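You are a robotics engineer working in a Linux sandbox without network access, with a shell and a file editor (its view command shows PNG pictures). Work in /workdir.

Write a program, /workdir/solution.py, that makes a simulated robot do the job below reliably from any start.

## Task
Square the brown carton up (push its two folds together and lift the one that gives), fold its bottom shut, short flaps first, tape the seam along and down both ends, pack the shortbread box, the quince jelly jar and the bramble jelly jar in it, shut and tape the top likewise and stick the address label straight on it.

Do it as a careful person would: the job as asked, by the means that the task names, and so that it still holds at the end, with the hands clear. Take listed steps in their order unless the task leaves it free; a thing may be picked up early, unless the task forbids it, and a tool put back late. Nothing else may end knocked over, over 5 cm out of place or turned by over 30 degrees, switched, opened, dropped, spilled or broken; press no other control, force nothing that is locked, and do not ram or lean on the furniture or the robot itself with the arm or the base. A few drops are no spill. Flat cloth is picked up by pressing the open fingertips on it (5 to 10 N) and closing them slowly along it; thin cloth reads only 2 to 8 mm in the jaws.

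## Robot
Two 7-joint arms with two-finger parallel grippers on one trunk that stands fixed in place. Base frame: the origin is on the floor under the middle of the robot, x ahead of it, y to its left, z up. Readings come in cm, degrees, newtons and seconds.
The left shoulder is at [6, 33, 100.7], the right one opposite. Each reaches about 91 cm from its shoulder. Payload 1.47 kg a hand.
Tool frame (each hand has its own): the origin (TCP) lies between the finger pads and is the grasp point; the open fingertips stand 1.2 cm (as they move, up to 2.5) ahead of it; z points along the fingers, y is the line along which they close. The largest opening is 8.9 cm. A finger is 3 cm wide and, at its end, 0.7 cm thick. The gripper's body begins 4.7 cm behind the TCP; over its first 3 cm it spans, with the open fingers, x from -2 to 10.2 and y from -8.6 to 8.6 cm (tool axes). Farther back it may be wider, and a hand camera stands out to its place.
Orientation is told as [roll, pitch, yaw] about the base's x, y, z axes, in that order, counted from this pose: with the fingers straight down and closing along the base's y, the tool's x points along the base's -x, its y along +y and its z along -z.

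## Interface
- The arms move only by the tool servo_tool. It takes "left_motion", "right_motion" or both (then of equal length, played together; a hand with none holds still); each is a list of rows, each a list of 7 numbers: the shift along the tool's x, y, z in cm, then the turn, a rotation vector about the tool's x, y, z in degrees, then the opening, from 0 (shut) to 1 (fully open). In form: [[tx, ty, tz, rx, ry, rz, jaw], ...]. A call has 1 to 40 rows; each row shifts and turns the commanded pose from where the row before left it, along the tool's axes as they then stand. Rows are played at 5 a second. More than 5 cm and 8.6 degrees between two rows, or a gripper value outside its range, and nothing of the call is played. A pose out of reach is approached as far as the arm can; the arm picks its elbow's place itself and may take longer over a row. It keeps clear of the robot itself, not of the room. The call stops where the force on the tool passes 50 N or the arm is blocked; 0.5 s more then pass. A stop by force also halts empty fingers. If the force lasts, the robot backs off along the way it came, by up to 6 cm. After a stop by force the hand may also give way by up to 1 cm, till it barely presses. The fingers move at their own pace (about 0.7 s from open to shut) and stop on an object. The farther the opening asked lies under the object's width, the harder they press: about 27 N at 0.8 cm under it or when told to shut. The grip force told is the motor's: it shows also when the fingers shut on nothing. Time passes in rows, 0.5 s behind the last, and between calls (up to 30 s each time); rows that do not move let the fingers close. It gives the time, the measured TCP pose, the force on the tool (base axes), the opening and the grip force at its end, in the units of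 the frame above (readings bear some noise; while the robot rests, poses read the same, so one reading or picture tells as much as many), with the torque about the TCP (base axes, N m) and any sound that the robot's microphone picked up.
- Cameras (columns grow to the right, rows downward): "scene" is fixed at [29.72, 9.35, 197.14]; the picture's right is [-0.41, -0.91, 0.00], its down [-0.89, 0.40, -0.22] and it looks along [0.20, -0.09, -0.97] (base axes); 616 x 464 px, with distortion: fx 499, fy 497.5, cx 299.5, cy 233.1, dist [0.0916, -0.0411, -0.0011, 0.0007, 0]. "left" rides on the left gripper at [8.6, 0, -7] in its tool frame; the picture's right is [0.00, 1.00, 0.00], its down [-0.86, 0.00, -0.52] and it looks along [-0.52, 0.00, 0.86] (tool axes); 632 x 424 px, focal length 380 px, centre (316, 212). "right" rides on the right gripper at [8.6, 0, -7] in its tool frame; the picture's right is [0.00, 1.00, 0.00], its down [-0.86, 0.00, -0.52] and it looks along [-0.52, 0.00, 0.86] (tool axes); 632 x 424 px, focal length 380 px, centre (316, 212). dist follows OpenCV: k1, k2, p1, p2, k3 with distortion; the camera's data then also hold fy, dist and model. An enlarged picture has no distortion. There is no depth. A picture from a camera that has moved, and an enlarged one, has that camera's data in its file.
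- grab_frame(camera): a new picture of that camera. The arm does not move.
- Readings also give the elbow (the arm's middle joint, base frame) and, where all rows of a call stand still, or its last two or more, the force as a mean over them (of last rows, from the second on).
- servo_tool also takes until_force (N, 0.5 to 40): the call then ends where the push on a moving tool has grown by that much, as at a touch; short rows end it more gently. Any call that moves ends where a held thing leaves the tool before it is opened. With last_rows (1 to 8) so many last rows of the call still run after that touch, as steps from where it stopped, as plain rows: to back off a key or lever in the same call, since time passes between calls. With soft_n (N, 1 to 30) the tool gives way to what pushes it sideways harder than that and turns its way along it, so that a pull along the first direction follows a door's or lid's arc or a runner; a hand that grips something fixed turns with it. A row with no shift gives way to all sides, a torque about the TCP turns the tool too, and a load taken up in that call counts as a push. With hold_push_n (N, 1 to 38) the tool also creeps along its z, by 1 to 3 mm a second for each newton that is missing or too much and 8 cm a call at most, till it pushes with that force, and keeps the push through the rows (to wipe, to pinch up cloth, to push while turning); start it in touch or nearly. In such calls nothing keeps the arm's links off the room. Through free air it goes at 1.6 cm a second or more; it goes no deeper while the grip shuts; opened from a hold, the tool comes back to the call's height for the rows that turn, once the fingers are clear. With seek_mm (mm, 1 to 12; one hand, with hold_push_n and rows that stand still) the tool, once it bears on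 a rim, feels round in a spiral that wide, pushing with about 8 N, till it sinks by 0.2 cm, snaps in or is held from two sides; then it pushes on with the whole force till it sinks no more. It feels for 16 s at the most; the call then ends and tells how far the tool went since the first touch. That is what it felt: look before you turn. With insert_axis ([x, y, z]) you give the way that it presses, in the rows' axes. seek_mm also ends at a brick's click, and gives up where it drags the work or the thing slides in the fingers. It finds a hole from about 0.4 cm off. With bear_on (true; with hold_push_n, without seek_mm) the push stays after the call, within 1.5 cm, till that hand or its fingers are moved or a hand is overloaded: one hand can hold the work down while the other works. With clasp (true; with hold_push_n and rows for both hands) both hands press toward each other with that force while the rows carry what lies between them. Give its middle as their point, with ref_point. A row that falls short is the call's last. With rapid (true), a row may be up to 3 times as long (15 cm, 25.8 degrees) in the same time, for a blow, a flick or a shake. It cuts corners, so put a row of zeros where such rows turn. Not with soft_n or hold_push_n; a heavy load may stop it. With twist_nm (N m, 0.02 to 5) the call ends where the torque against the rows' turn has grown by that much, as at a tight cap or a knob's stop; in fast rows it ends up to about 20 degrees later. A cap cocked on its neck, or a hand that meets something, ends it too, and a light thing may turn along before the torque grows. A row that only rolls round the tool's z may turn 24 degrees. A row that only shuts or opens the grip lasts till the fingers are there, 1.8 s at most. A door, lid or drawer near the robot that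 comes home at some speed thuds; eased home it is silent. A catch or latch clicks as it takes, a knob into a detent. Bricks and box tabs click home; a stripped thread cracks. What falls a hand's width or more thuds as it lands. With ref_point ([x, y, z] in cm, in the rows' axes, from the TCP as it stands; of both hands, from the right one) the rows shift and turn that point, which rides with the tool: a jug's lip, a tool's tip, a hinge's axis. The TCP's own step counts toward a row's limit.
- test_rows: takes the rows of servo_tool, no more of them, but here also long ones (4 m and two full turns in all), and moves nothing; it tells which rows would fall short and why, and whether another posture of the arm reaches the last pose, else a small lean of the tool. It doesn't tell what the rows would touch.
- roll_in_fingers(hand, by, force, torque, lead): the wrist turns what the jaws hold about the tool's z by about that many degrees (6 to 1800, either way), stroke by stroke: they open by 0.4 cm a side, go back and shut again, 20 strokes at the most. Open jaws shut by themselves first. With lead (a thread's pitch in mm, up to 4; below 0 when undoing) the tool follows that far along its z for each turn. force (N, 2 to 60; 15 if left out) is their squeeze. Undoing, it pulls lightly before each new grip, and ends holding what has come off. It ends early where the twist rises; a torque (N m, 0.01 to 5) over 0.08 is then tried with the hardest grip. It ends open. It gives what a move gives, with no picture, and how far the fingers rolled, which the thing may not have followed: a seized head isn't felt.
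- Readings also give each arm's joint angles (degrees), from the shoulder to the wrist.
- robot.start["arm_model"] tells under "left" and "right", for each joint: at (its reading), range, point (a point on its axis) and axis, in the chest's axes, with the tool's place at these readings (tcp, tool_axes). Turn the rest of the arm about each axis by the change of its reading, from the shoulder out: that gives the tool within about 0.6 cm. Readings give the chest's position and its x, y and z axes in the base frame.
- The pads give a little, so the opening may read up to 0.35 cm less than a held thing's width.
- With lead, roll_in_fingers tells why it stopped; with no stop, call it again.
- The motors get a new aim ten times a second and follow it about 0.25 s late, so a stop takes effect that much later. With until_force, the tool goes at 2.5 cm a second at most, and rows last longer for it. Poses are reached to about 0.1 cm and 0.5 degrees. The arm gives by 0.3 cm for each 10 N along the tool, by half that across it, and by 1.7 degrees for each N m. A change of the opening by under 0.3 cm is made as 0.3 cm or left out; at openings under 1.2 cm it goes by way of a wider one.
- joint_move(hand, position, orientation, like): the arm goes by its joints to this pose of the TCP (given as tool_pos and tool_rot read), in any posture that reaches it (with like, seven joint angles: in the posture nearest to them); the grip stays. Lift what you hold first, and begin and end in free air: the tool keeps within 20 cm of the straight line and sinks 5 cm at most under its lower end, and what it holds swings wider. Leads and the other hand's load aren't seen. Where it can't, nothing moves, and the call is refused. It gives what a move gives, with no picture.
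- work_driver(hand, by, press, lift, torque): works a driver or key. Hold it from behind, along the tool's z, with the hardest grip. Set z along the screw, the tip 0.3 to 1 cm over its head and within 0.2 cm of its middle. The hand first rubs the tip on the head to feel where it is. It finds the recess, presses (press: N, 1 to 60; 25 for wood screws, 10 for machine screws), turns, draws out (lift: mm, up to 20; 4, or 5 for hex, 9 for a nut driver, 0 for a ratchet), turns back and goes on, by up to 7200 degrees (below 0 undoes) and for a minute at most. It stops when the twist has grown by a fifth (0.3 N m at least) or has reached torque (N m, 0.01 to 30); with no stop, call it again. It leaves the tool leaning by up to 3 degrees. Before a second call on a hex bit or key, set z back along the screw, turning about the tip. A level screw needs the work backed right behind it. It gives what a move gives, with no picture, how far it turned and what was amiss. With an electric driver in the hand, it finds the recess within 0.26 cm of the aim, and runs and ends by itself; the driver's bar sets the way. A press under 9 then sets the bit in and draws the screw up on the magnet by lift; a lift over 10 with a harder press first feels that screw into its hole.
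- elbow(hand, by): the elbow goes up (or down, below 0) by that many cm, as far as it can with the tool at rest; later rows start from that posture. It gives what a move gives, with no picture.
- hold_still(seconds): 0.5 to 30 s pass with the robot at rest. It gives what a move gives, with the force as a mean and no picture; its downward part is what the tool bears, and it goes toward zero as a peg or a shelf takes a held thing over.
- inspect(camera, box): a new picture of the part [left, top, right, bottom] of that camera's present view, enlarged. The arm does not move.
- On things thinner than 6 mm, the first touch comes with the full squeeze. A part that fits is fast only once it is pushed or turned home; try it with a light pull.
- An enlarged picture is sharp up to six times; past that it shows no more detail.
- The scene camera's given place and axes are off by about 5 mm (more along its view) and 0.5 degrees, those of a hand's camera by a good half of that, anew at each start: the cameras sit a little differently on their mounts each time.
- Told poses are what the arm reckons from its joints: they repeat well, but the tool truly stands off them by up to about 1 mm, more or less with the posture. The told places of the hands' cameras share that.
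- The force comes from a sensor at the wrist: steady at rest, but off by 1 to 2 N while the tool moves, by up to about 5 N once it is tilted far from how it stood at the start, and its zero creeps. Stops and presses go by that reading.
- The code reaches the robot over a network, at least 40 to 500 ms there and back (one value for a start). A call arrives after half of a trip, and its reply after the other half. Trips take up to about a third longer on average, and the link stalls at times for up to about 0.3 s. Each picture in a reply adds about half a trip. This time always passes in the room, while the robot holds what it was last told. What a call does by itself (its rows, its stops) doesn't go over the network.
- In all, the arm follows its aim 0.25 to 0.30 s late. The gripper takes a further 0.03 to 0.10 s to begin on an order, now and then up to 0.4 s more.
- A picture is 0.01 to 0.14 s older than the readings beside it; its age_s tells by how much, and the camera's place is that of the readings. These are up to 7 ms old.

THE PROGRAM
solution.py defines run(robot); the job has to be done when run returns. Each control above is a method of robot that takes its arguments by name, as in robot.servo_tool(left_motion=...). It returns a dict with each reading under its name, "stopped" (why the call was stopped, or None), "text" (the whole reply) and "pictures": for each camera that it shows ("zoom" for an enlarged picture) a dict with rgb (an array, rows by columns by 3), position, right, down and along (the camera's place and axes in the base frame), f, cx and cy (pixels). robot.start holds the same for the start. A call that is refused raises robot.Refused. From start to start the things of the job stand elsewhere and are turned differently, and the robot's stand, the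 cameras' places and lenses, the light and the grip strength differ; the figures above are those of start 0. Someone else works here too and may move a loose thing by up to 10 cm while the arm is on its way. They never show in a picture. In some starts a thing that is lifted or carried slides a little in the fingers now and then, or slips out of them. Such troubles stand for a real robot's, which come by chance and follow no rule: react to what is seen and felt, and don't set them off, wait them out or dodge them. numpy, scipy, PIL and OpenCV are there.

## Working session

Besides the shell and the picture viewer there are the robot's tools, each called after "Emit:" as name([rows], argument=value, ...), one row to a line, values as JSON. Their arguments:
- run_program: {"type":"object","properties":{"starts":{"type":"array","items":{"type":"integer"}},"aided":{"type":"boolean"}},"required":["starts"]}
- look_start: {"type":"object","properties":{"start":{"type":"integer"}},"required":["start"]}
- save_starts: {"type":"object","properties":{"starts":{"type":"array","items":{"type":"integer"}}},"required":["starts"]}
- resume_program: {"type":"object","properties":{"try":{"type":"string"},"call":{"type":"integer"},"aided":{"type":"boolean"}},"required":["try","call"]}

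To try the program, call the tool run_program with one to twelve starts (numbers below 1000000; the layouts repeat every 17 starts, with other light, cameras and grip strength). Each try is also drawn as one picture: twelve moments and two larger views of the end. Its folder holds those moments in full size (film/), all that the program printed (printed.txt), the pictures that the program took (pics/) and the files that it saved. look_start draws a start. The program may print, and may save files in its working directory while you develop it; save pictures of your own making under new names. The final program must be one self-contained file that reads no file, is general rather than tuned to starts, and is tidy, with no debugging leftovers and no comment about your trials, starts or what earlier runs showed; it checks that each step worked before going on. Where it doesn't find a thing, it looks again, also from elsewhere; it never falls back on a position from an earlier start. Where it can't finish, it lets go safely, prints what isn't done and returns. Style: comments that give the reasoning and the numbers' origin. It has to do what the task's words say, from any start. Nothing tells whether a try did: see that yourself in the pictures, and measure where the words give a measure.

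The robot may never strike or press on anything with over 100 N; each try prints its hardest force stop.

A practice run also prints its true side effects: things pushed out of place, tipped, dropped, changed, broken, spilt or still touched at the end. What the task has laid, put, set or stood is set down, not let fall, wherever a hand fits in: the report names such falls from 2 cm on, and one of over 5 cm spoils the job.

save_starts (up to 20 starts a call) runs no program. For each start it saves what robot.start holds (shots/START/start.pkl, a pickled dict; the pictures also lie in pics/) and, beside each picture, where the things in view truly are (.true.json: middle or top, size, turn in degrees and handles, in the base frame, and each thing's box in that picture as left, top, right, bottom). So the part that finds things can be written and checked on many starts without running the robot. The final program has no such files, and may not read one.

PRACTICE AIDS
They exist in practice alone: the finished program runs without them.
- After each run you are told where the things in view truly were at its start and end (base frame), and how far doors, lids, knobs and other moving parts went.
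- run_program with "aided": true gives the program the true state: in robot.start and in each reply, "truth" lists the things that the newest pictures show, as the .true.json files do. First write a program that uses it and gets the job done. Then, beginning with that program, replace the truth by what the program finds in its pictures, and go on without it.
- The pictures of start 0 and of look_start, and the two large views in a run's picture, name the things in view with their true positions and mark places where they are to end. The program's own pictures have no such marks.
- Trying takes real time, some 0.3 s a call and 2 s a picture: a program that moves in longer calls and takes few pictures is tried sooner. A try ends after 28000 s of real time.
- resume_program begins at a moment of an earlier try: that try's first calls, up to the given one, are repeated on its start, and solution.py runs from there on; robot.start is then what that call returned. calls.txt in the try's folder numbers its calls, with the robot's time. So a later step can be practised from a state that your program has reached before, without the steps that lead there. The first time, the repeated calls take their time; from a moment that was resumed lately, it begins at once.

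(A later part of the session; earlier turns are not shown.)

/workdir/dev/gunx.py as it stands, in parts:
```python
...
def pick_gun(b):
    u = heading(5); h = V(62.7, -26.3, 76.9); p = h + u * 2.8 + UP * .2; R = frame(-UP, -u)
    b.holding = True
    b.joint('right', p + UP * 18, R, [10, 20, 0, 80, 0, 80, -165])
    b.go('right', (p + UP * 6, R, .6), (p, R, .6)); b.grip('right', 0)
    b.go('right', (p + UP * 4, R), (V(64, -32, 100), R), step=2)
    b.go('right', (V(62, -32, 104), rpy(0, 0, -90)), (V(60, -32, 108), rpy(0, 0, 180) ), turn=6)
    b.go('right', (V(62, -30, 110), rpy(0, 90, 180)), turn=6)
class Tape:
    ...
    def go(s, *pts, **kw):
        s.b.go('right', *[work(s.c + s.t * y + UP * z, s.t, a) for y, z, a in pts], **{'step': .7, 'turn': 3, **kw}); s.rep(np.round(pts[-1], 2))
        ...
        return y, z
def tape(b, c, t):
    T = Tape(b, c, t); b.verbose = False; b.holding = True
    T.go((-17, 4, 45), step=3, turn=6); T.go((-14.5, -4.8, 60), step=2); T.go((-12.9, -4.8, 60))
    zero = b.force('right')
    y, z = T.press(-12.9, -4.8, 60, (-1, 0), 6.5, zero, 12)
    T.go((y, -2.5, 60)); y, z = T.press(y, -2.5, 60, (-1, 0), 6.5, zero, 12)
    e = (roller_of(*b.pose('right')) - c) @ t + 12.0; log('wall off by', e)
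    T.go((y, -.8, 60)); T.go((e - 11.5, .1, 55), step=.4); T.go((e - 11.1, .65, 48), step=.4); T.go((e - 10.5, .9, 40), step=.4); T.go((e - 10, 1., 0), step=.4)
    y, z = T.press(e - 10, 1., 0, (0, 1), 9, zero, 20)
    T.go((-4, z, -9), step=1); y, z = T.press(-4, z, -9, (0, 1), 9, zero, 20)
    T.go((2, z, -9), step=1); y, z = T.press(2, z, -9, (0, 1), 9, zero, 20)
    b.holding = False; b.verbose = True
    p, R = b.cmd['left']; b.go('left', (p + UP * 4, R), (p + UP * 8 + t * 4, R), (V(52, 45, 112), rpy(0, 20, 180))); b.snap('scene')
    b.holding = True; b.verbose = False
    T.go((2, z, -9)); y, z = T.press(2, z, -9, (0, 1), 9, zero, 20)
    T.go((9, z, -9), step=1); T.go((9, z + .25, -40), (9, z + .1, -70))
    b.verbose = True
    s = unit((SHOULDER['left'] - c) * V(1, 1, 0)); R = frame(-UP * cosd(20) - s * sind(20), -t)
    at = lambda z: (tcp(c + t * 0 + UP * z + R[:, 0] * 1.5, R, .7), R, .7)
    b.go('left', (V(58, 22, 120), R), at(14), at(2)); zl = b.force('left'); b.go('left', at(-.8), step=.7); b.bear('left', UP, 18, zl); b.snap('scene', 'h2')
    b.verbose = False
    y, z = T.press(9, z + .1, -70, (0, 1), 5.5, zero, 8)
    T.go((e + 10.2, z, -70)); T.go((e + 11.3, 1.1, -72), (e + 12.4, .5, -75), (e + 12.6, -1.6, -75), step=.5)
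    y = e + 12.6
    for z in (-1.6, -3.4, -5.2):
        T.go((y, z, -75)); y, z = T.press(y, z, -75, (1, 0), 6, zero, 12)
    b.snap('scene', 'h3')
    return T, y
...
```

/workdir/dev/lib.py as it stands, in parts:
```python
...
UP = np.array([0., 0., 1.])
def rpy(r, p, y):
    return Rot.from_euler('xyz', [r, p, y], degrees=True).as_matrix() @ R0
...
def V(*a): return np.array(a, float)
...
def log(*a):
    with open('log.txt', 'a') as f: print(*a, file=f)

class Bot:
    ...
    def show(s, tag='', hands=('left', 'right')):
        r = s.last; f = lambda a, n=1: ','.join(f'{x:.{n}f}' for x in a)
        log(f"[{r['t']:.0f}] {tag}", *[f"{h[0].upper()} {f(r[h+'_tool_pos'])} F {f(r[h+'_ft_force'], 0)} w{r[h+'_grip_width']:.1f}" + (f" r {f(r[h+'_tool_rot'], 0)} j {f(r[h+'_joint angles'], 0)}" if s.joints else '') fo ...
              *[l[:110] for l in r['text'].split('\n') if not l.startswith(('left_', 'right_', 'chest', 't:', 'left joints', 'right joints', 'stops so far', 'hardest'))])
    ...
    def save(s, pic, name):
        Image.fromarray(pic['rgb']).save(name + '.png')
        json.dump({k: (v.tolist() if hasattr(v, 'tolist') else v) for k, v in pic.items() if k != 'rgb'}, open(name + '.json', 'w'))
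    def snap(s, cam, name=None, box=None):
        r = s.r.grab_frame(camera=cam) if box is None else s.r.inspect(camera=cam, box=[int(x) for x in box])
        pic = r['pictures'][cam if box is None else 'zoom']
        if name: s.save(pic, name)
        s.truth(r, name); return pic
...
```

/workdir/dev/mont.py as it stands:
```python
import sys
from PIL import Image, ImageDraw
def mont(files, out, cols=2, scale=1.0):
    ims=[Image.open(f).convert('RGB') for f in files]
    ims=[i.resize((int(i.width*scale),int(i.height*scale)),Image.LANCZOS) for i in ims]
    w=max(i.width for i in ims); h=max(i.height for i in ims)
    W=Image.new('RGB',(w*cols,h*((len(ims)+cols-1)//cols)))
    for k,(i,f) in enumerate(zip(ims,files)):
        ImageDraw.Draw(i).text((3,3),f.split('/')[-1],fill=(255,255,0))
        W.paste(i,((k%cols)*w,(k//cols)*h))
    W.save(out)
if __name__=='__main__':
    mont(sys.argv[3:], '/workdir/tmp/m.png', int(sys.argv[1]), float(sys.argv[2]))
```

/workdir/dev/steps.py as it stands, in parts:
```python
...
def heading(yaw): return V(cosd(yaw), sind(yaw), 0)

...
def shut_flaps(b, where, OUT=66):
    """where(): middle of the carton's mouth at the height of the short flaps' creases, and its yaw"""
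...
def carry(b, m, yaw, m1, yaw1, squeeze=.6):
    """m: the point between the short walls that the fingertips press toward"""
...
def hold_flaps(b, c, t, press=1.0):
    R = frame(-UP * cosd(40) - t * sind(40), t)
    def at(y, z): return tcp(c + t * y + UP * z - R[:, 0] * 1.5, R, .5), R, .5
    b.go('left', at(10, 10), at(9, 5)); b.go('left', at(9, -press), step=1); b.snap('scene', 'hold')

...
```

```bash
cd /workdir; ls runs/048_start17; python3 dev/mont.py 2 1 runs/048_start17/label.png runs/048_start17/label2.png runs/048_start17/side.png runs/049_start17/packed.png; head -12 runs/048_start17/log.txt | cut -c1-700
```

```text
calls.txt
film
film.png
goods.json
goods.png
label.json
label.png
label2.json
label2.png
log.txt
pics
printed.txt
side.json
side.png
solution.py
   T  66.8 4.9 78.7 -90.0 90 lbf=90 lw=90
{'name': 'shortbread box', 'centre': [64.6, 41.2, 76.2], 'size': [11.0, 5.0, 4.5], 'yaw': -163.0, 'tilt': 0, 'foot_top_z': [74.0, 78.5]}
{'name': 'brown carton inside', 'top': [60.6, 4.9, 74.8], 'size': [19.8, 10.8], 'yaw': -90.0}
{'name': 'quince jelly jar', 'centre': [55.6, 31.9, 77.0], 'size': [5.2, 5.2, 6.0], 'yaw': -65.0, 'tilt': 0, 'foot_top_z': [74.0, 80.0]}
{'name': 'bramble jelly jar', 'centre': [71.6, 27.9, 77.0], 'size': [5.2, 5.2, 6.0], 'yaw': -4.0, 'tilt': 0, 'foot_top_z': [74.0, 80.0]}
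{'name': 'address label', 'centre': [62.9, -43.2, 81.5], 'size': [5.6, 10.0, 0.0], 'yaw': -75.0, 'tilt': 0, 'foot_top_z': [81.4, 81.6]}
{'name': 'label stand', 'centre': [65.5, -42.5, 77.7], 'size': [11.0, 10.0, 7.5], 'yaw': -75.0, 'tilt': 0, 'foot_top_z': [74.0, 81.5]}
[358]  L 50.1,15.1,105.0 F 0,-1,0 w5.3 r -0,0,-180 j 12,-1,10,104,0,77,22
[362]  R 50.2,-11.5,111.1 F -1,0,-0 w3.6 r -90,0,149 j 32,-22,-22,146,112,52,-46
   T side 66.8 4.9 78.7 -90.0 90 bbf=90 fbf=90 lbf=90 lw=90
[365] joint [10, -15, 1, 127, 0, 68, 11] R 45.1,-25.0,99.9 F -0,0,-0 w3.6 r 0,0,-180 j 10,-15,1,127,0,68,11
[367] joint [4, -16, 0, 128, 0, 68, 5] L 45.1,29.9,100.0 F 0,-1,0 w5.3 r -0,0,180 j 4,-16,0,128,-0,68,5
```

View /workdir/tmp/m.png

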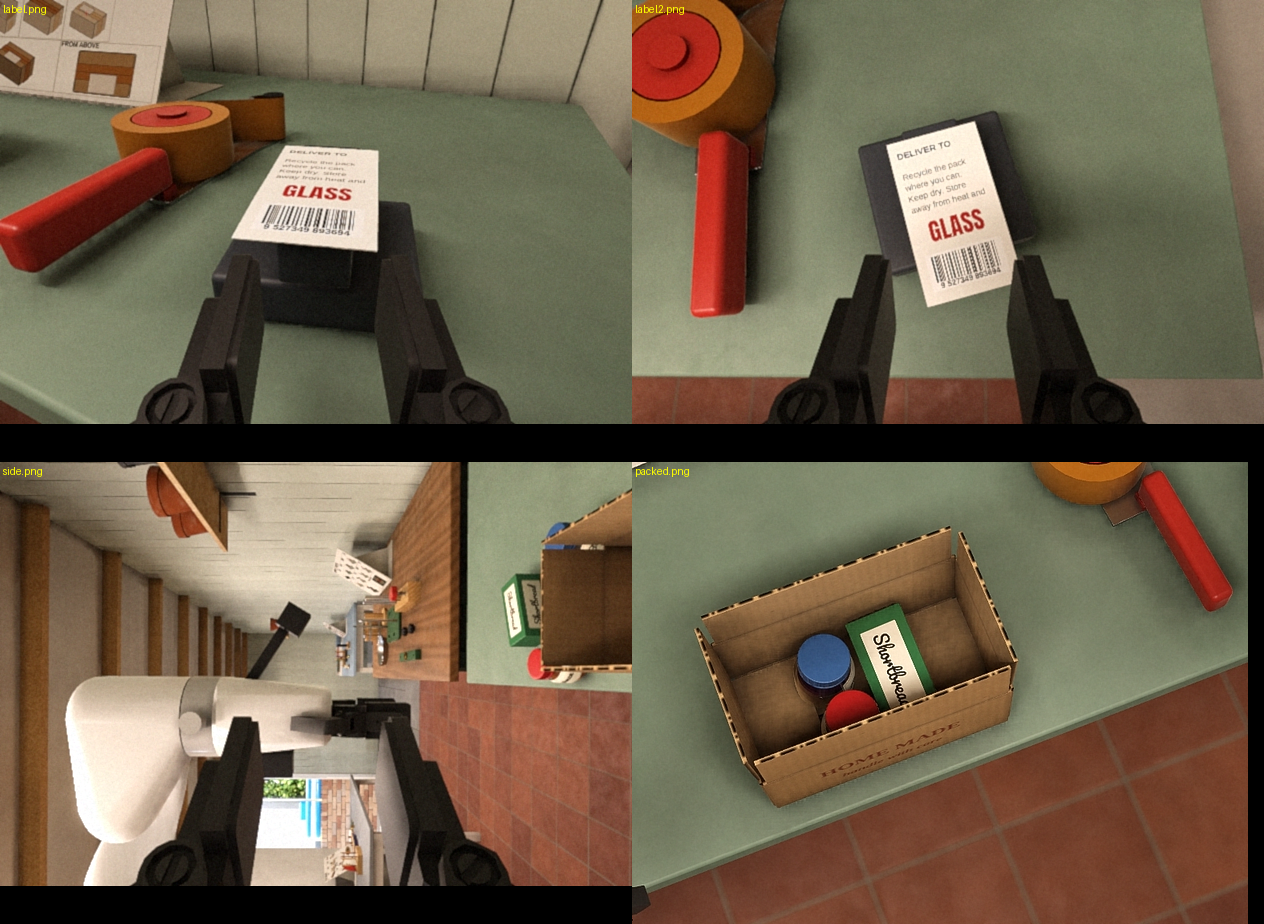

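```bash
cd /workdir; tail -3 runs/049_start17/calls.txt | cut -c1-200; cat > dev/e32.py <<'E'
def middle(b, z):
    b.snap('scene'); c = b.T['brown carton']
    m = V(*c['centre']) - np.cross(UP, heading(c['yaw'])) * 6.17; m[2] = z
    return m, c['yaw']
def run(robot):
    b = Bot(robot); b.verbose = False
    shut_flaps(b, lambda: middle(b, 83.0))
    p, R = b.cmd['left']; b.go('left', (p + UP * 4, R), (p + UP * 7 + Y * 7, R), (V(50, 28, 102), rpy(0, 0, 180))); b.snap('scene', 'rel')
    log(b.T)
E
cd dev; ./mk steps.py gunx.py e32.py
```

```text
224 434.2 s grab_frame
225 438.0 s joint_move
226 438.2 s inspect
```

Emit:
resume_program(try="049_start17", call=226, aided=true)

```text
start 17: the program ran to its end; ended at 496 s after 36 calls; force stops 0; side effects: none; picture: runs/050_start17/film.png
truly, at the start (base frame, cm): brown carton middle [69.4, 10.8, 74.2], turned -93.0 degrees; shortbread box middle [64.6, 41.2, 76.2], turned -163.0 degrees; brown carton inside top [65.5, 11.0, 80.3], turned -93.0 degrees; quince jelly jar middle [55.6, 31.9, 77.0], turned -65.0 degrees; bramble jelly jar middle [71.6, 27.9, 77.0], turned -4.0 degrees; address label middle [62.9, -43.2, 81.5], turned -75.0 degrees; brown carton right bottom flap middle [61.4, -5.4, 74.4], turned to -0.0 degrees (shut 90.0, open 0.0); brown carton back bottom flap middle [61.3, -0.9, 75.0], turned to 0.0 degrees (shut 90.0, open 0.0); brown carton left bottom flap middle [62.4, 15.6, 74.8], turned to 0.0 degrees (shut 90.0, open 0.0); brown carton front bottom flap middle [61.8, 11.1, 74.2], turned to 0.0 degrees (shut 90.0, open 0.0); brown carton back wall middle [68.9, -1.2, 75.0], turned to 178.0 degrees (shut 90.0, open 0.0); brown carton left wall middle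 [69.6, 15.3, 74.8], turned to 2.0 degrees (shut 90.0, open 0.0); red tape gun middle [71.9, -23.8, 76.9], turned 5.0 degrees; brown carton back top flap middle [76.5, -1.5, 75.0], turned to 0.0 degrees (shut 90.0, open 0.0); brown carton left top flap middle [76.9, 15.0, 74.8], turned to 0.0 degrees (shut 90.0, open 0.0)
truly, at the end (base frame, cm): brown carton middle [65.3, 4.1, 78.7], turned -81.0 degrees; shortbread box middle [59.7, 0.3, 76.8], turned -171.0 degrees; brown carton inside top [59.2, 3.2, 74.8], turned -81.0 degrees; quince jelly jar middle [56.2, 4.9, 77.5], turned 138.0 degrees; bramble jelly jar middle [61.6, 6.3, 77.5], turned 4.0 degrees; address label middle [62.9, -43.2, 81.5], turned -75.0 degrees; brown carton left top flap middle [58.0, 10.7, 83.1], turned to 86.5 degrees (shut 90.0, open 0.0); brown carton left wall middle [57.5, 13.7, 78.7], turned to 89.7 degrees (shut 90.0, open 0.0); brown carton back top flap middle [55.4, 2.6, 85.2], turned to 50.9 degrees (shut 90.0, open 0.0); brown carton front top flap middle [62.9, 3.8, 85.2], turned to 51.8 degrees (shut 90.0, open 0.0); brown carton left bottom flap middle [58.0, 10.7, 74.5], turned to 89.7 degrees (shut 90.0, open 0.0); brown carton right top flap middle [60.4, -4.4, 83.1], turned to 86.5 degrees (shut 90.0, open 0.0); brown carton back wall middle [53.1, 2.2, 78.7], turned to 90.3 degrees (shut 90.0, open 0.0); brown carton right wall middle [60.8, -7.4, 78.7], turned to 89.7 degrees (shut 90.0, open 0.0); brown carton back bottom flap middle [56.1, 2.7, 74.2], turned to 90.1 degrees (shut 90.0, open 0.0); brown carton front bottom flap middle [62.3, 3.7, 74.2], turned to 90.1 degrees (shut 90.0, open 0.0)
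truly, parts that move: brown carton right bottom flap turns from 90 (shut) to 0 (open) degrees: -0 at the start, -0 to 89.9 on the way, 89.7 at the end; brown carton back bottom flap turns from 90 (shut) to 0 (open) degrees: 0 at the start, 0 to 90.2 on the way, 90.1 at the end; brown carton left bottom flap turns from 90 (shut) to 0 (open) degrees: 0 at the start, 0 to 89.9 on the way, 89.7 at the end; brown carton front bottom flap turns from 90 (shut) to 0 (open) degrees: 0 at the start, 0 to 90.3 on the way, 90.1 at the end; brown carton back wall turns from 90 (shut) to 0 (open) degrees: 178 at the start, 90.3 to 178 on the way, 90.3 at the end; brown carton left wall turns from 90 (shut) to 0 (open) degrees: 2 at the start, 2 to 89.7 on the way, 89.7 at the end; brown carton back top flap turns from 90 (shut) to 0 (open) degrees: 0 at the start, -0.2 to 90.7 on the way, 50.9 at the end; brown carton left top flap turns from 90 (shut) to 0 (open) degrees: 0 at the start, -1.5 to 114.1 on the way, 86.5 at the end
```

```bash
cd /workdir; dev/pr | cut -c1-200
```

```text
   T  66.8 4.6 78.7 -90.0 90 lbf=90 lw=90 rbf=90
   T pre 66.8 4.6 78.7 -90.0 90 bbf=90 fbf=90 lbf=90 ltf=101 lw=90 rbf=90 rtf=103
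   T  66.8 4.6 78.7 -90.0 90 bbf=90 fbf=90 lbf=90 ltf=52 lw=90 rbf=90 rtf=53
   T  66.8 4.6 78.7 -90.0 90 bbf=90 fbf=90 lbf=90 ltf=52 lw=90 rbf=90 rtf=53
   T pin 66.8 4.6 78.7 -90.0 90 bbf=90 fbf=90 lbf=90 ltf=114 lw=90 rbf=90 rtf=114
   T ff30 66.8 4.6 78.7 -90.0 90 bbf=90 fbf=90 ftf=32 lbf=90 ltf=110 lw=90 rbf=90 rtf=110
   T ff60 66.8 4.6 78.7 -90.0 90 bbf=90 fbf=90 ftf=58 lbf=90 ltf=106 lw=90 rbf=90 rtf=106
[461]  L 60.8,14.2,85.5 F 1,-2,3 w4.5 R 60.7,-5.0,85.6 F 0,0,6 w4.3 stopped in row 3 (left hand): the held thing left the tool; the commanded pose is now the measured one
   T ff88 66.8 4.6 78.7 -90.0 90 bbf=90 fbf=90 ftf=92 lbf=90 ltf=109 lw=90 rbf=90 rtf=108
   T ff90 66.8 4.6 78.7 -90.0 90 bbf=90 fbf=90 ftf=90 lbf=90 ltf=90 lw=90 rbf=90 rtf=90
   T nf1 65.5 3.8 78.7 -82.0 90 fbf=90 ftf=90 lbf=90 ltf=90 lw=90 rbf=90 rtf=90
   T nf1 65.5 3.9 78.7 -82.0 90 bbf=90 btf=9 ftf=90 lbf=90 ltf=90 lw=90 rbf=90 rtf=90
   T nf30 65.4 3.9 78.7 -82.0 90 bbf=90 btf=46 ftf=90 lbf=90 ltf=90 lw=90 rbf=90 rtf=90
   T nf60 65.5 3.9 78.7 -82.0 90 btf=77 fbf=90 ftf=90 lbf=90 ltf=90 lw=90 rbf=90 rtf=90
[484]  L 60.9,13.8,85.5 F -1,-1,3 w4.1 R 60.8,-4.6,85.6 F -0,-0,6 w4.3 stopped in row 4 (right hand): the held thing left the tool; the commanded pose is now the measured one
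   T nf90 65.5 3.9 78.7 -82.0 90 bbf=90 btf=91 ftf=91 lbf=90 ltf=93 lw=90 rbf=90 rtf=93
   T held 65.5 3.9 78.7 -82.0 90 bbf=90 btf=90 fbf=90 ftf=90 lbf=90 ltf=90 lw=90 rbf=90 rtf=90
   T rel 65.3 4.1 78.7 -81.0 90 bbf=90 btf=51 fbf=90 ftf=52 lbf=90 ltf=86 lw=90 rtf=86
{'brown carton': {'name': 'brown carton', 'centre': [65.3, 4.1, 78.7], 'size': [21.0, 9.1, 0.4], 'yaw': -81.0, 'tilt': 90, 'foot_top_z': [74.2, 83.3]}, 'shortbread box': {'name': 'shortbread box', 'ce
```

```bash
cd /workdir; ls runs/050_start17/pics | grep png | tr '\n' ' '; sed -n 227,270p runs/050_start17/calls.txt | tr '\n' ';'; cat dev/mont.py
```

```text
282_zoom.png 283_scene.png 286_scene.png 288_scene.png 290_scene.png 292_scene.png 294_scene.png 296_scene.png 299_scene.png 301_scene.png 304_scene.png 307_scene.png 309_scene.png 311_scene.png 314_scene.png 316_scene.png 318_scene.png 227 438.5 s grab_frame;228 442.3 s servo_tool;229 446.0 s servo_tool;230 446.2 s grab_frame;231 449.2 s servo_tool;232 449.4 s grab_frame;233 451.6 s servo_tool;234 451.7 s grab_frame;235 453.8 s servo_tool;236 453.9 s grab_frame;237 456.8 s servo_tool;238 456.9 s grab_frame;239 459.2 s servo_tool;240 459.4 s grab_frame;241 461.1 s servo_tool;242 463.0 s servo_tool;243 463.2 s grab_frame;244 466.4 s servo_tool;245 466.6 s grab_frame;246 469.6 s servo_tool;247 471.6 s servo_tool;248 471.7 s grab_frame;249 474.2 s servo_tool;250 476.1 s servo_tool;251 476.3 s grab_frame;252 479.0 s servo_tool;253 479.1 s grab_frame;254 481.2 s servo_tool;255 481.4 s grab_frame;256 483.5 s servo_tool;257 485.9 s servo_tool;258 486.0 s grab_frame;259 491.2 s servo_tool;260 491.3 s grab_frame;261 495.8 s servo_tool;262 495.9 s grab_frame;import sys
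from PIL import Image, ImageDraw
def mont(files, out, cols=2, scale=1.0):
    ims=[Image.open(f).convert('RGB') for f in files]
    ims=[i.resize((int(i.width*scale),int(i.height*scale)),Image.LANCZOS) for i in ims]
    w=max(i.width for i in ims); h=max(i.height for i in ims)
    W=Image.new('RGB',(w*cols,h*((len(ims)+cols-1)//cols)))
    for k,(i,f) in enumerate(zip(ims,files)):
        ImageDraw.Draw(i).text((3,3),f.split('/')[-1],fill=(255,255,0))
        W.paste(i,((k%cols)*w,(k//cols)*h))
    W.save(out)
if __name__=='__main__':
    mont(sys.argv[3:], '/workdir/tmp/m.png', int(sys.argv[1]), float(sys.argv[2]))
```

```bash
cd /workdir; cat > dev/crop.py <<'E'
import sys
from PIL import Image, ImageDraw
# crop.py COLS SCALE l,t,r,b files...
cols=int(sys.argv[1]); sc=float(sys.argv[2]); box=tuple(int(x) for x in sys.argv[3].split(','))
ims=[]
for f in sys.argv[4:]:
    i=Image.open(f).convert('RGB').crop(box); i=i.resize((int(i.width*sc),int(i.height*sc)),Image.LANCZOS)
    ImageDraw.Draw(i).text((3,3),f.split('/')[-1],fill=(255,255,0)); ims.append(i)
w,h=ims[0].size
W=Image.new('RGB',(w*cols,h*((len(ims)+cols-1)//cols)))
for k,i in enumerate(ims): W.paste(i,((k%cols)*w,(k//cols)*h))
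W.save('/workdir/tmp/m.png')
E
cd runs/050_start17/pics; python3 ../../../dev/crop.py 3 2 190,130,410,330 296_scene.png 299_scene.png 301_scene.png 304_scene.png 307_scene.png 318_scene.png
```

```text
(no output)
```

View /workdir/tmp/m.png

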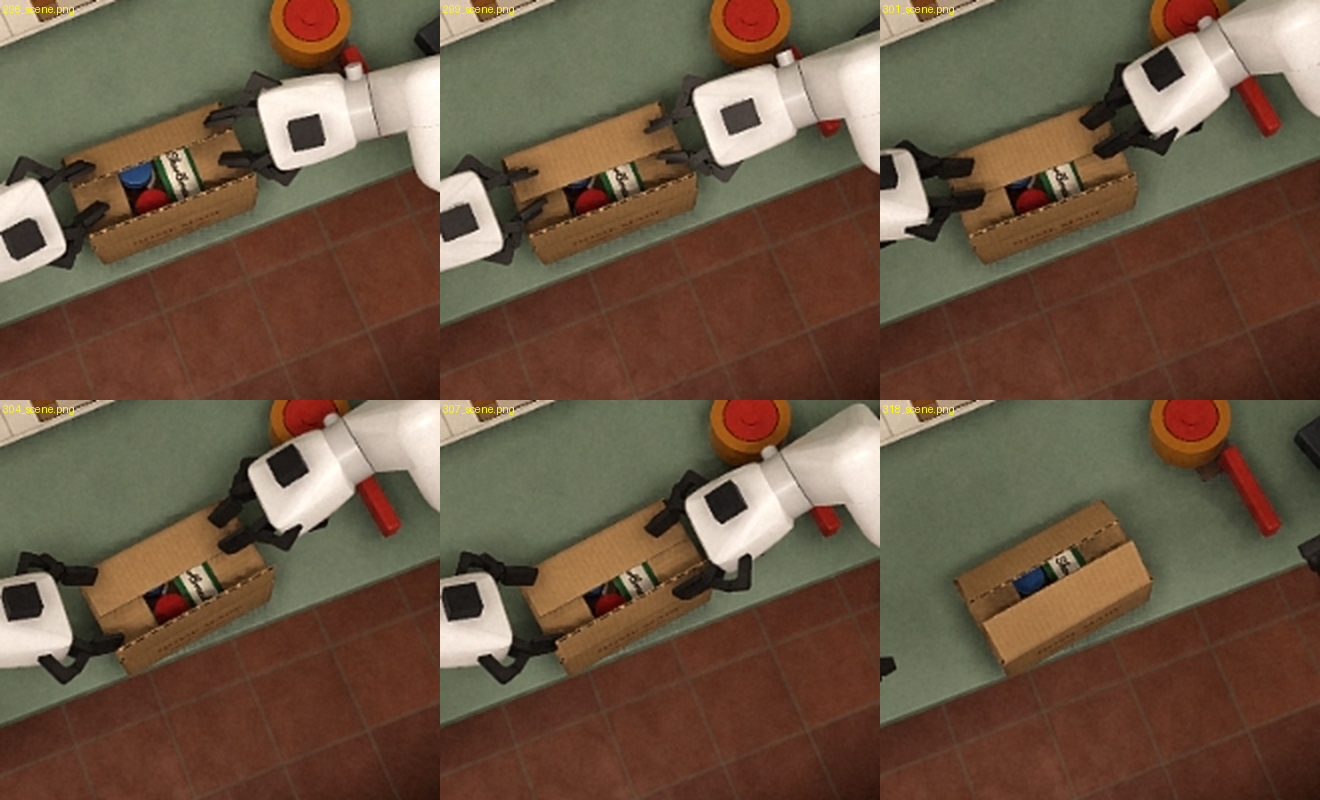

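```bash
cd /workdir
sed -i 's/def tape(b, c, t):/def tape(b, c, t, A=60, Z0=-4.8):/; s/T.go((-14.5, -4.8, 60), step=2); T.go((-12.9, -4.8, 60))/T.go((-14.5, Z0, A), step=2); T.go((-12.9, Z0, A))/; s/T.press(-12.9, -4.8, 60,/T.press(-12.9, Z0, A,/; s/T.go((y, -2.5, 60)); y, z = T.press(y, -2.5, 60,/T.go((y, -2.5, A)); y, z = T.press(y, -2.5, A,/; s/T.go((y, -.8, 60))/T.go((y, -.8, A))/' dev/gunx.py
cat > dev/e33.py <<'E'
def middle(b, z):
    b.snap('scene'); c = b.T['brown carton']
    m = V(*c['centre']) - np.cross(UP, heading(c['yaw'])) * 6.17; m[2] = z
    return m, c['yaw']
def run(robot):
    b = Bot(robot); b.verbose = False; b.joints = True
    m, yaw = middle(b, 80)
    carry(b, m, yaw, V(62, 2, 80), -56)
    m, yaw = middle(b, 83.75); log(m, yaw)
    b.go('right', (V(50, -28, 104), rpy(0, 0, 180), 1))
    t = heading(yaw + 180)
    hold_flaps(b, m, t, .6)
    m, yaw = middle(b, 83.75); log(m, yaw)
    pick_gun(b)
    T, y = tape(b, m, t, 55, -4.5); b.show()
    for a in (-55, -45, -40, -35):
        T.go((y + .3, -4.8, a))
        if 'snap' in b.last['text']: break
    T.go((y + 4, -4.8, -65), (y + 9, 0, -70), step=1.5)
    b.holding = False
    p, R = b.cmd['left']; b.go('left', (p + UP * 15, R), (V(58, 22, 120), R), (V(55, 45, 112), rpy(0, 20, 180)))
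    b.snap('scene', 'a1', (230, 150, 400, 300))
E
cd dev; ./mk steps.py gunx.py e33.py
```

```text
(no output)
```

Emit:
resume_program(try="050_start17", call=262, aided=true)

```text
start 17: the program crashed; ended at 496 s after 1 calls; force stops 0; side effects: none; picture: runs/051_start17/film.png
truly, at the start (base frame, cm): brown carton middle [69.4, 10.8, 74.2], turned -93.0 degrees; shortbread box middle [64.6, 41.2, 76.2], turned -163.0 degrees; brown carton inside top [65.5, 11.0, 80.3], turned -93.0 degrees; quince jelly jar middle [55.6, 31.9, 77.0], turned -65.0 degrees; bramble jelly jar middle [71.6, 27.9, 77.0], turned -4.0 degrees; address label middle [62.9, -43.2, 81.5], turned -75.0 degrees; brown carton right bottom flap middle [61.4, -5.4, 74.4], turned to -0.0 degrees (shut 90.0, open 0.0); brown carton back bottom flap middle [61.3, -0.9, 75.0], turned to 0.0 degrees (shut 90.0, open 0.0); brown carton left bottom flap middle [62.4, 15.6, 74.8], turned to 0.0 degrees (shut 90.0, open 0.0); brown carton front bottom flap middle [61.8, 11.1, 74.2], turned to 0.0 degrees (shut 90.0, open 0.0); brown carton back wall middle [68.9, -1.2, 75.0], turned to 178.0 degrees (shut 90.0, open 0.0); brown carton left wall middle [69.6, 15.3, 74.8], turned to 2.0 degrees (shut 90.0, open 0.0); red tape gun middle [71.9, -23.8, 76.9], turned 5.0 degrees; brown carton back top flap middle [76.5, -1.5, 75.0], turned to 0.0 degrees (shut 90.0, open 0.0); brown carton left top flap middle [76.9, 15.0, 74.8], turned to 0.0 degrees (shut 90.0, open 0.0)
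truly, at the end (base frame, cm): shortbread box middle [59.7, 0.3, 76.8], turned -171.0 degrees; bramble jelly jar middle [61.6, 6.3, 77.5], turned 4.0 degrees; address label middle [62.9, -43.2, 81.5], turned -75.0 degrees; brown carton left top flap middle [58.0, 10.7, 83.1], turned to 86.5 degrees (shut 90.0, open 0.0); brown carton left wall middle [57.5, 13.7, 78.7], turned to 89.7 degrees (shut 90.0, open 0.0); brown carton back top flap middle [55.4, 2.6, 85.2], turned to 50.9 degrees (shut 90.0, open 0.0); brown carton front top flap middle [62.9, 3.8, 85.2], turned to 51.8 degrees (shut 90.0, open 0.0); brown carton right top flap middle [60.4, -4.4, 83.1], turned to 86.5 degrees (shut 90.0, open 0.0); brown carton back wall middle [53.1, 2.2, 78.7], turned to 90.3 degrees (shut 90.0, open 0.0); label stand middle [65.5, -42.5, 77.7], turned -75.0 degrees; red tape gun middle [71.7, -23.8, 76.9], turned 5.0 degrees
truly, parts that move: brown carton right bottom flap turns from 90 (shut) to 0 (open) degrees: -0 at the start, -0 to 89.8 on the way, 89.7 at the end; brown carton back bottom flap turns from 90 (shut) to 0 (open) degrees: 0 at the start, 0 to 0 on the way, 0 at the end; brown carton left bottom flap turns from 90 (shut) to 0 (open) degrees: 0 at the start, 0 to 89.8 on the way, 89.7 at the end; brown carton front bottom flap turns from 90 (shut) to 0 (open) degrees: 0 at the start, 0 to 90.2 on the way, 90.1 at the end; brown carton back wall turns from 90 (shut) to 0 (open) degrees: 178 at the start, 90.3 to 178 on the way, 90.3 at the end; brown carton left wall turns from 90 (shut) to 0 (open) degrees: 2 at the start, 2 to 89.7 on the way, 89.7 at the end; brown carton back top flap turns from 90 (shut) to 0 (open) degrees: 0 at the start, -0.2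 to 90.7 on the way, 50.9 at the end; brown carton left top flap turns from 90 (shut) to 0 (open) degrees: 0 at the start, -1.5 to 114.1 on the way, 86.5 at the end
Traceback (most recent call last):
  File "solution.py", line 360, in run
    m, yaw = middle(b, 80)
             ~~~~~~^^^^^^^
  File "solution.py", line 355, in middle
    b.snap('scene'); c = b.T['brown carton']
                         ~~~^^^^^^^^^^^^^^^^
KeyError: 'brown carton'
```

```bash
cd /workdir; dev/pr | cut -c1-150
```

```text
   T  btf=51 ftf=52 ltf=86 lw=90 rtf=86
```

```bash
cd /workdir; python3 - <<'E'
s=open('dev/e33.py').read()
s=s.replace("""    b.snap('scene'); c = b.T['brown carton']
    m = V(*c['centre']) - np.cross(UP, heading(c['yaw'])) * 6.17; m[2] = z
    return m, c['yaw']""","""    b.snap('scene'); f, k = V(*b.T['front top flap']['centre']), V(*b.T['back top flap']['centre'])
    m = (f + k) / 2; m[2] = z; l, r = V(*b.T['left top flap']['centre']), V(*b.T['right top flap']['centre'])
    return m, math.degrees(math.atan2((r - l)[1], (r - l)[0]))""")
s=s.replace("""    m, yaw = middle(b, 83.75); log(m, yaw)
    pick""","""    pick""")
open('dev/e33.py','w').write(s)
E
cd dev; ./mk steps.py gunx.py e33.py
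```

```text
(no output)
```

Emit:
resume_program(try="050_start17", call=262, aided=true)

```text
start 17: the program ran to its end; ended at 706 s after 135 calls; force stops 0; side effects: parcel gun is still touched; picture: runs/052_start17/film.png
truly, at the start (base frame, cm): brown carton middle [69.4, 10.8, 74.2], turned -93.0 degrees; shortbread box middle [64.6, 41.2, 76.2], turned -163.0 degrees; brown carton inside top [65.5, 11.0, 80.3], turned -93.0 degrees; quince jelly jar middle [55.6, 31.9, 77.0], turned -65.0 degrees; bramble jelly jar middle [71.6, 27.9, 77.0], turned -4.0 degrees; address label middle [62.9, -43.2, 81.5], turned -75.0 degrees; brown carton right bottom flap middle [61.4, -5.4, 74.4], turned to -0.0 degrees (shut 90.0, open 0.0); brown carton back bottom flap middle [61.3, -0.9, 75.0], turned to 0.0 degrees (shut 90.0, open 0.0); brown carton left bottom flap middle [62.4, 15.6, 74.8], turned to 0.0 degrees (shut 90.0, open 0.0); brown carton front bottom flap middle [61.8, 11.1, 74.2], turned to 0.0 degrees (shut 90.0, open 0.0); brown carton back wall middle [68.9, -1.2, 75.0], turned to 178.0 degrees (shut 90.0, open 0.0); brown carton left wall middle [69.6, 15.3, 74.8], turned to 2.0 degrees (shut 90.0, open 0.0); red tape gun middle [71.9, -23.8, 76.9], turned 5.0 degrees; brown carton back top flap middle [76.5, -1.5, 75.0], turned to 0.0 degrees (shut 90.0, open 0.0); brown carton left top flap middle [76.9, 15.0, 74.8], turned to 0.0 degrees (shut 90.0, open 0.0)
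truly, at the end (base frame, cm): brown carton inside top [26.7, 30.8, 9.9], turned -136.0 degrees; address label middle [62.8, -43.1, 81.5], turned -75.0 degrees; red tape gun middle [49.7, 21.2, 92.9], turned -56.0 degrees
truly, parts that move: brown carton right bottom flap turns from 90 (shut) to 0 (open) degrees: -0 at the start, -0 to 89.6 on the way, 89.6 at the end; brown carton back bottom flap turns from 90 (shut) to 0 (open) degrees: 0 at the start, 0 to 0 on the way, 0 at the end; brown carton left bottom flap turns from 90 (shut) to 0 (open) degrees: 0 at the start, 0 to 0 on the way, 0 at the end; brown carton front bottom flap turns from 90 (shut) to 0 (open) degrees: 0 at the start, 0 to 0 on the way, 0 at the end; brown carton back wall turns from 90 (shut) to 0 (open) degrees: 178 at the start, 90.3 to 178 on the way, 90.4 at the end; brown carton left wall turns from 90 (shut) to 0 (open) degrees: 2 at the start, 2 to 89.7 on the way, 89.6 at the end; brown carton back top flap turns from 90 (shut) to 0 (open) degrees: 0 at the start, 0 to 83.1 on the way, 50.9 at the end; brown carton left top flap turns from 90 (shut) to 0 (open) degrees: 0 at the start, 0 to 89 on the way, 86.6 at the end
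```

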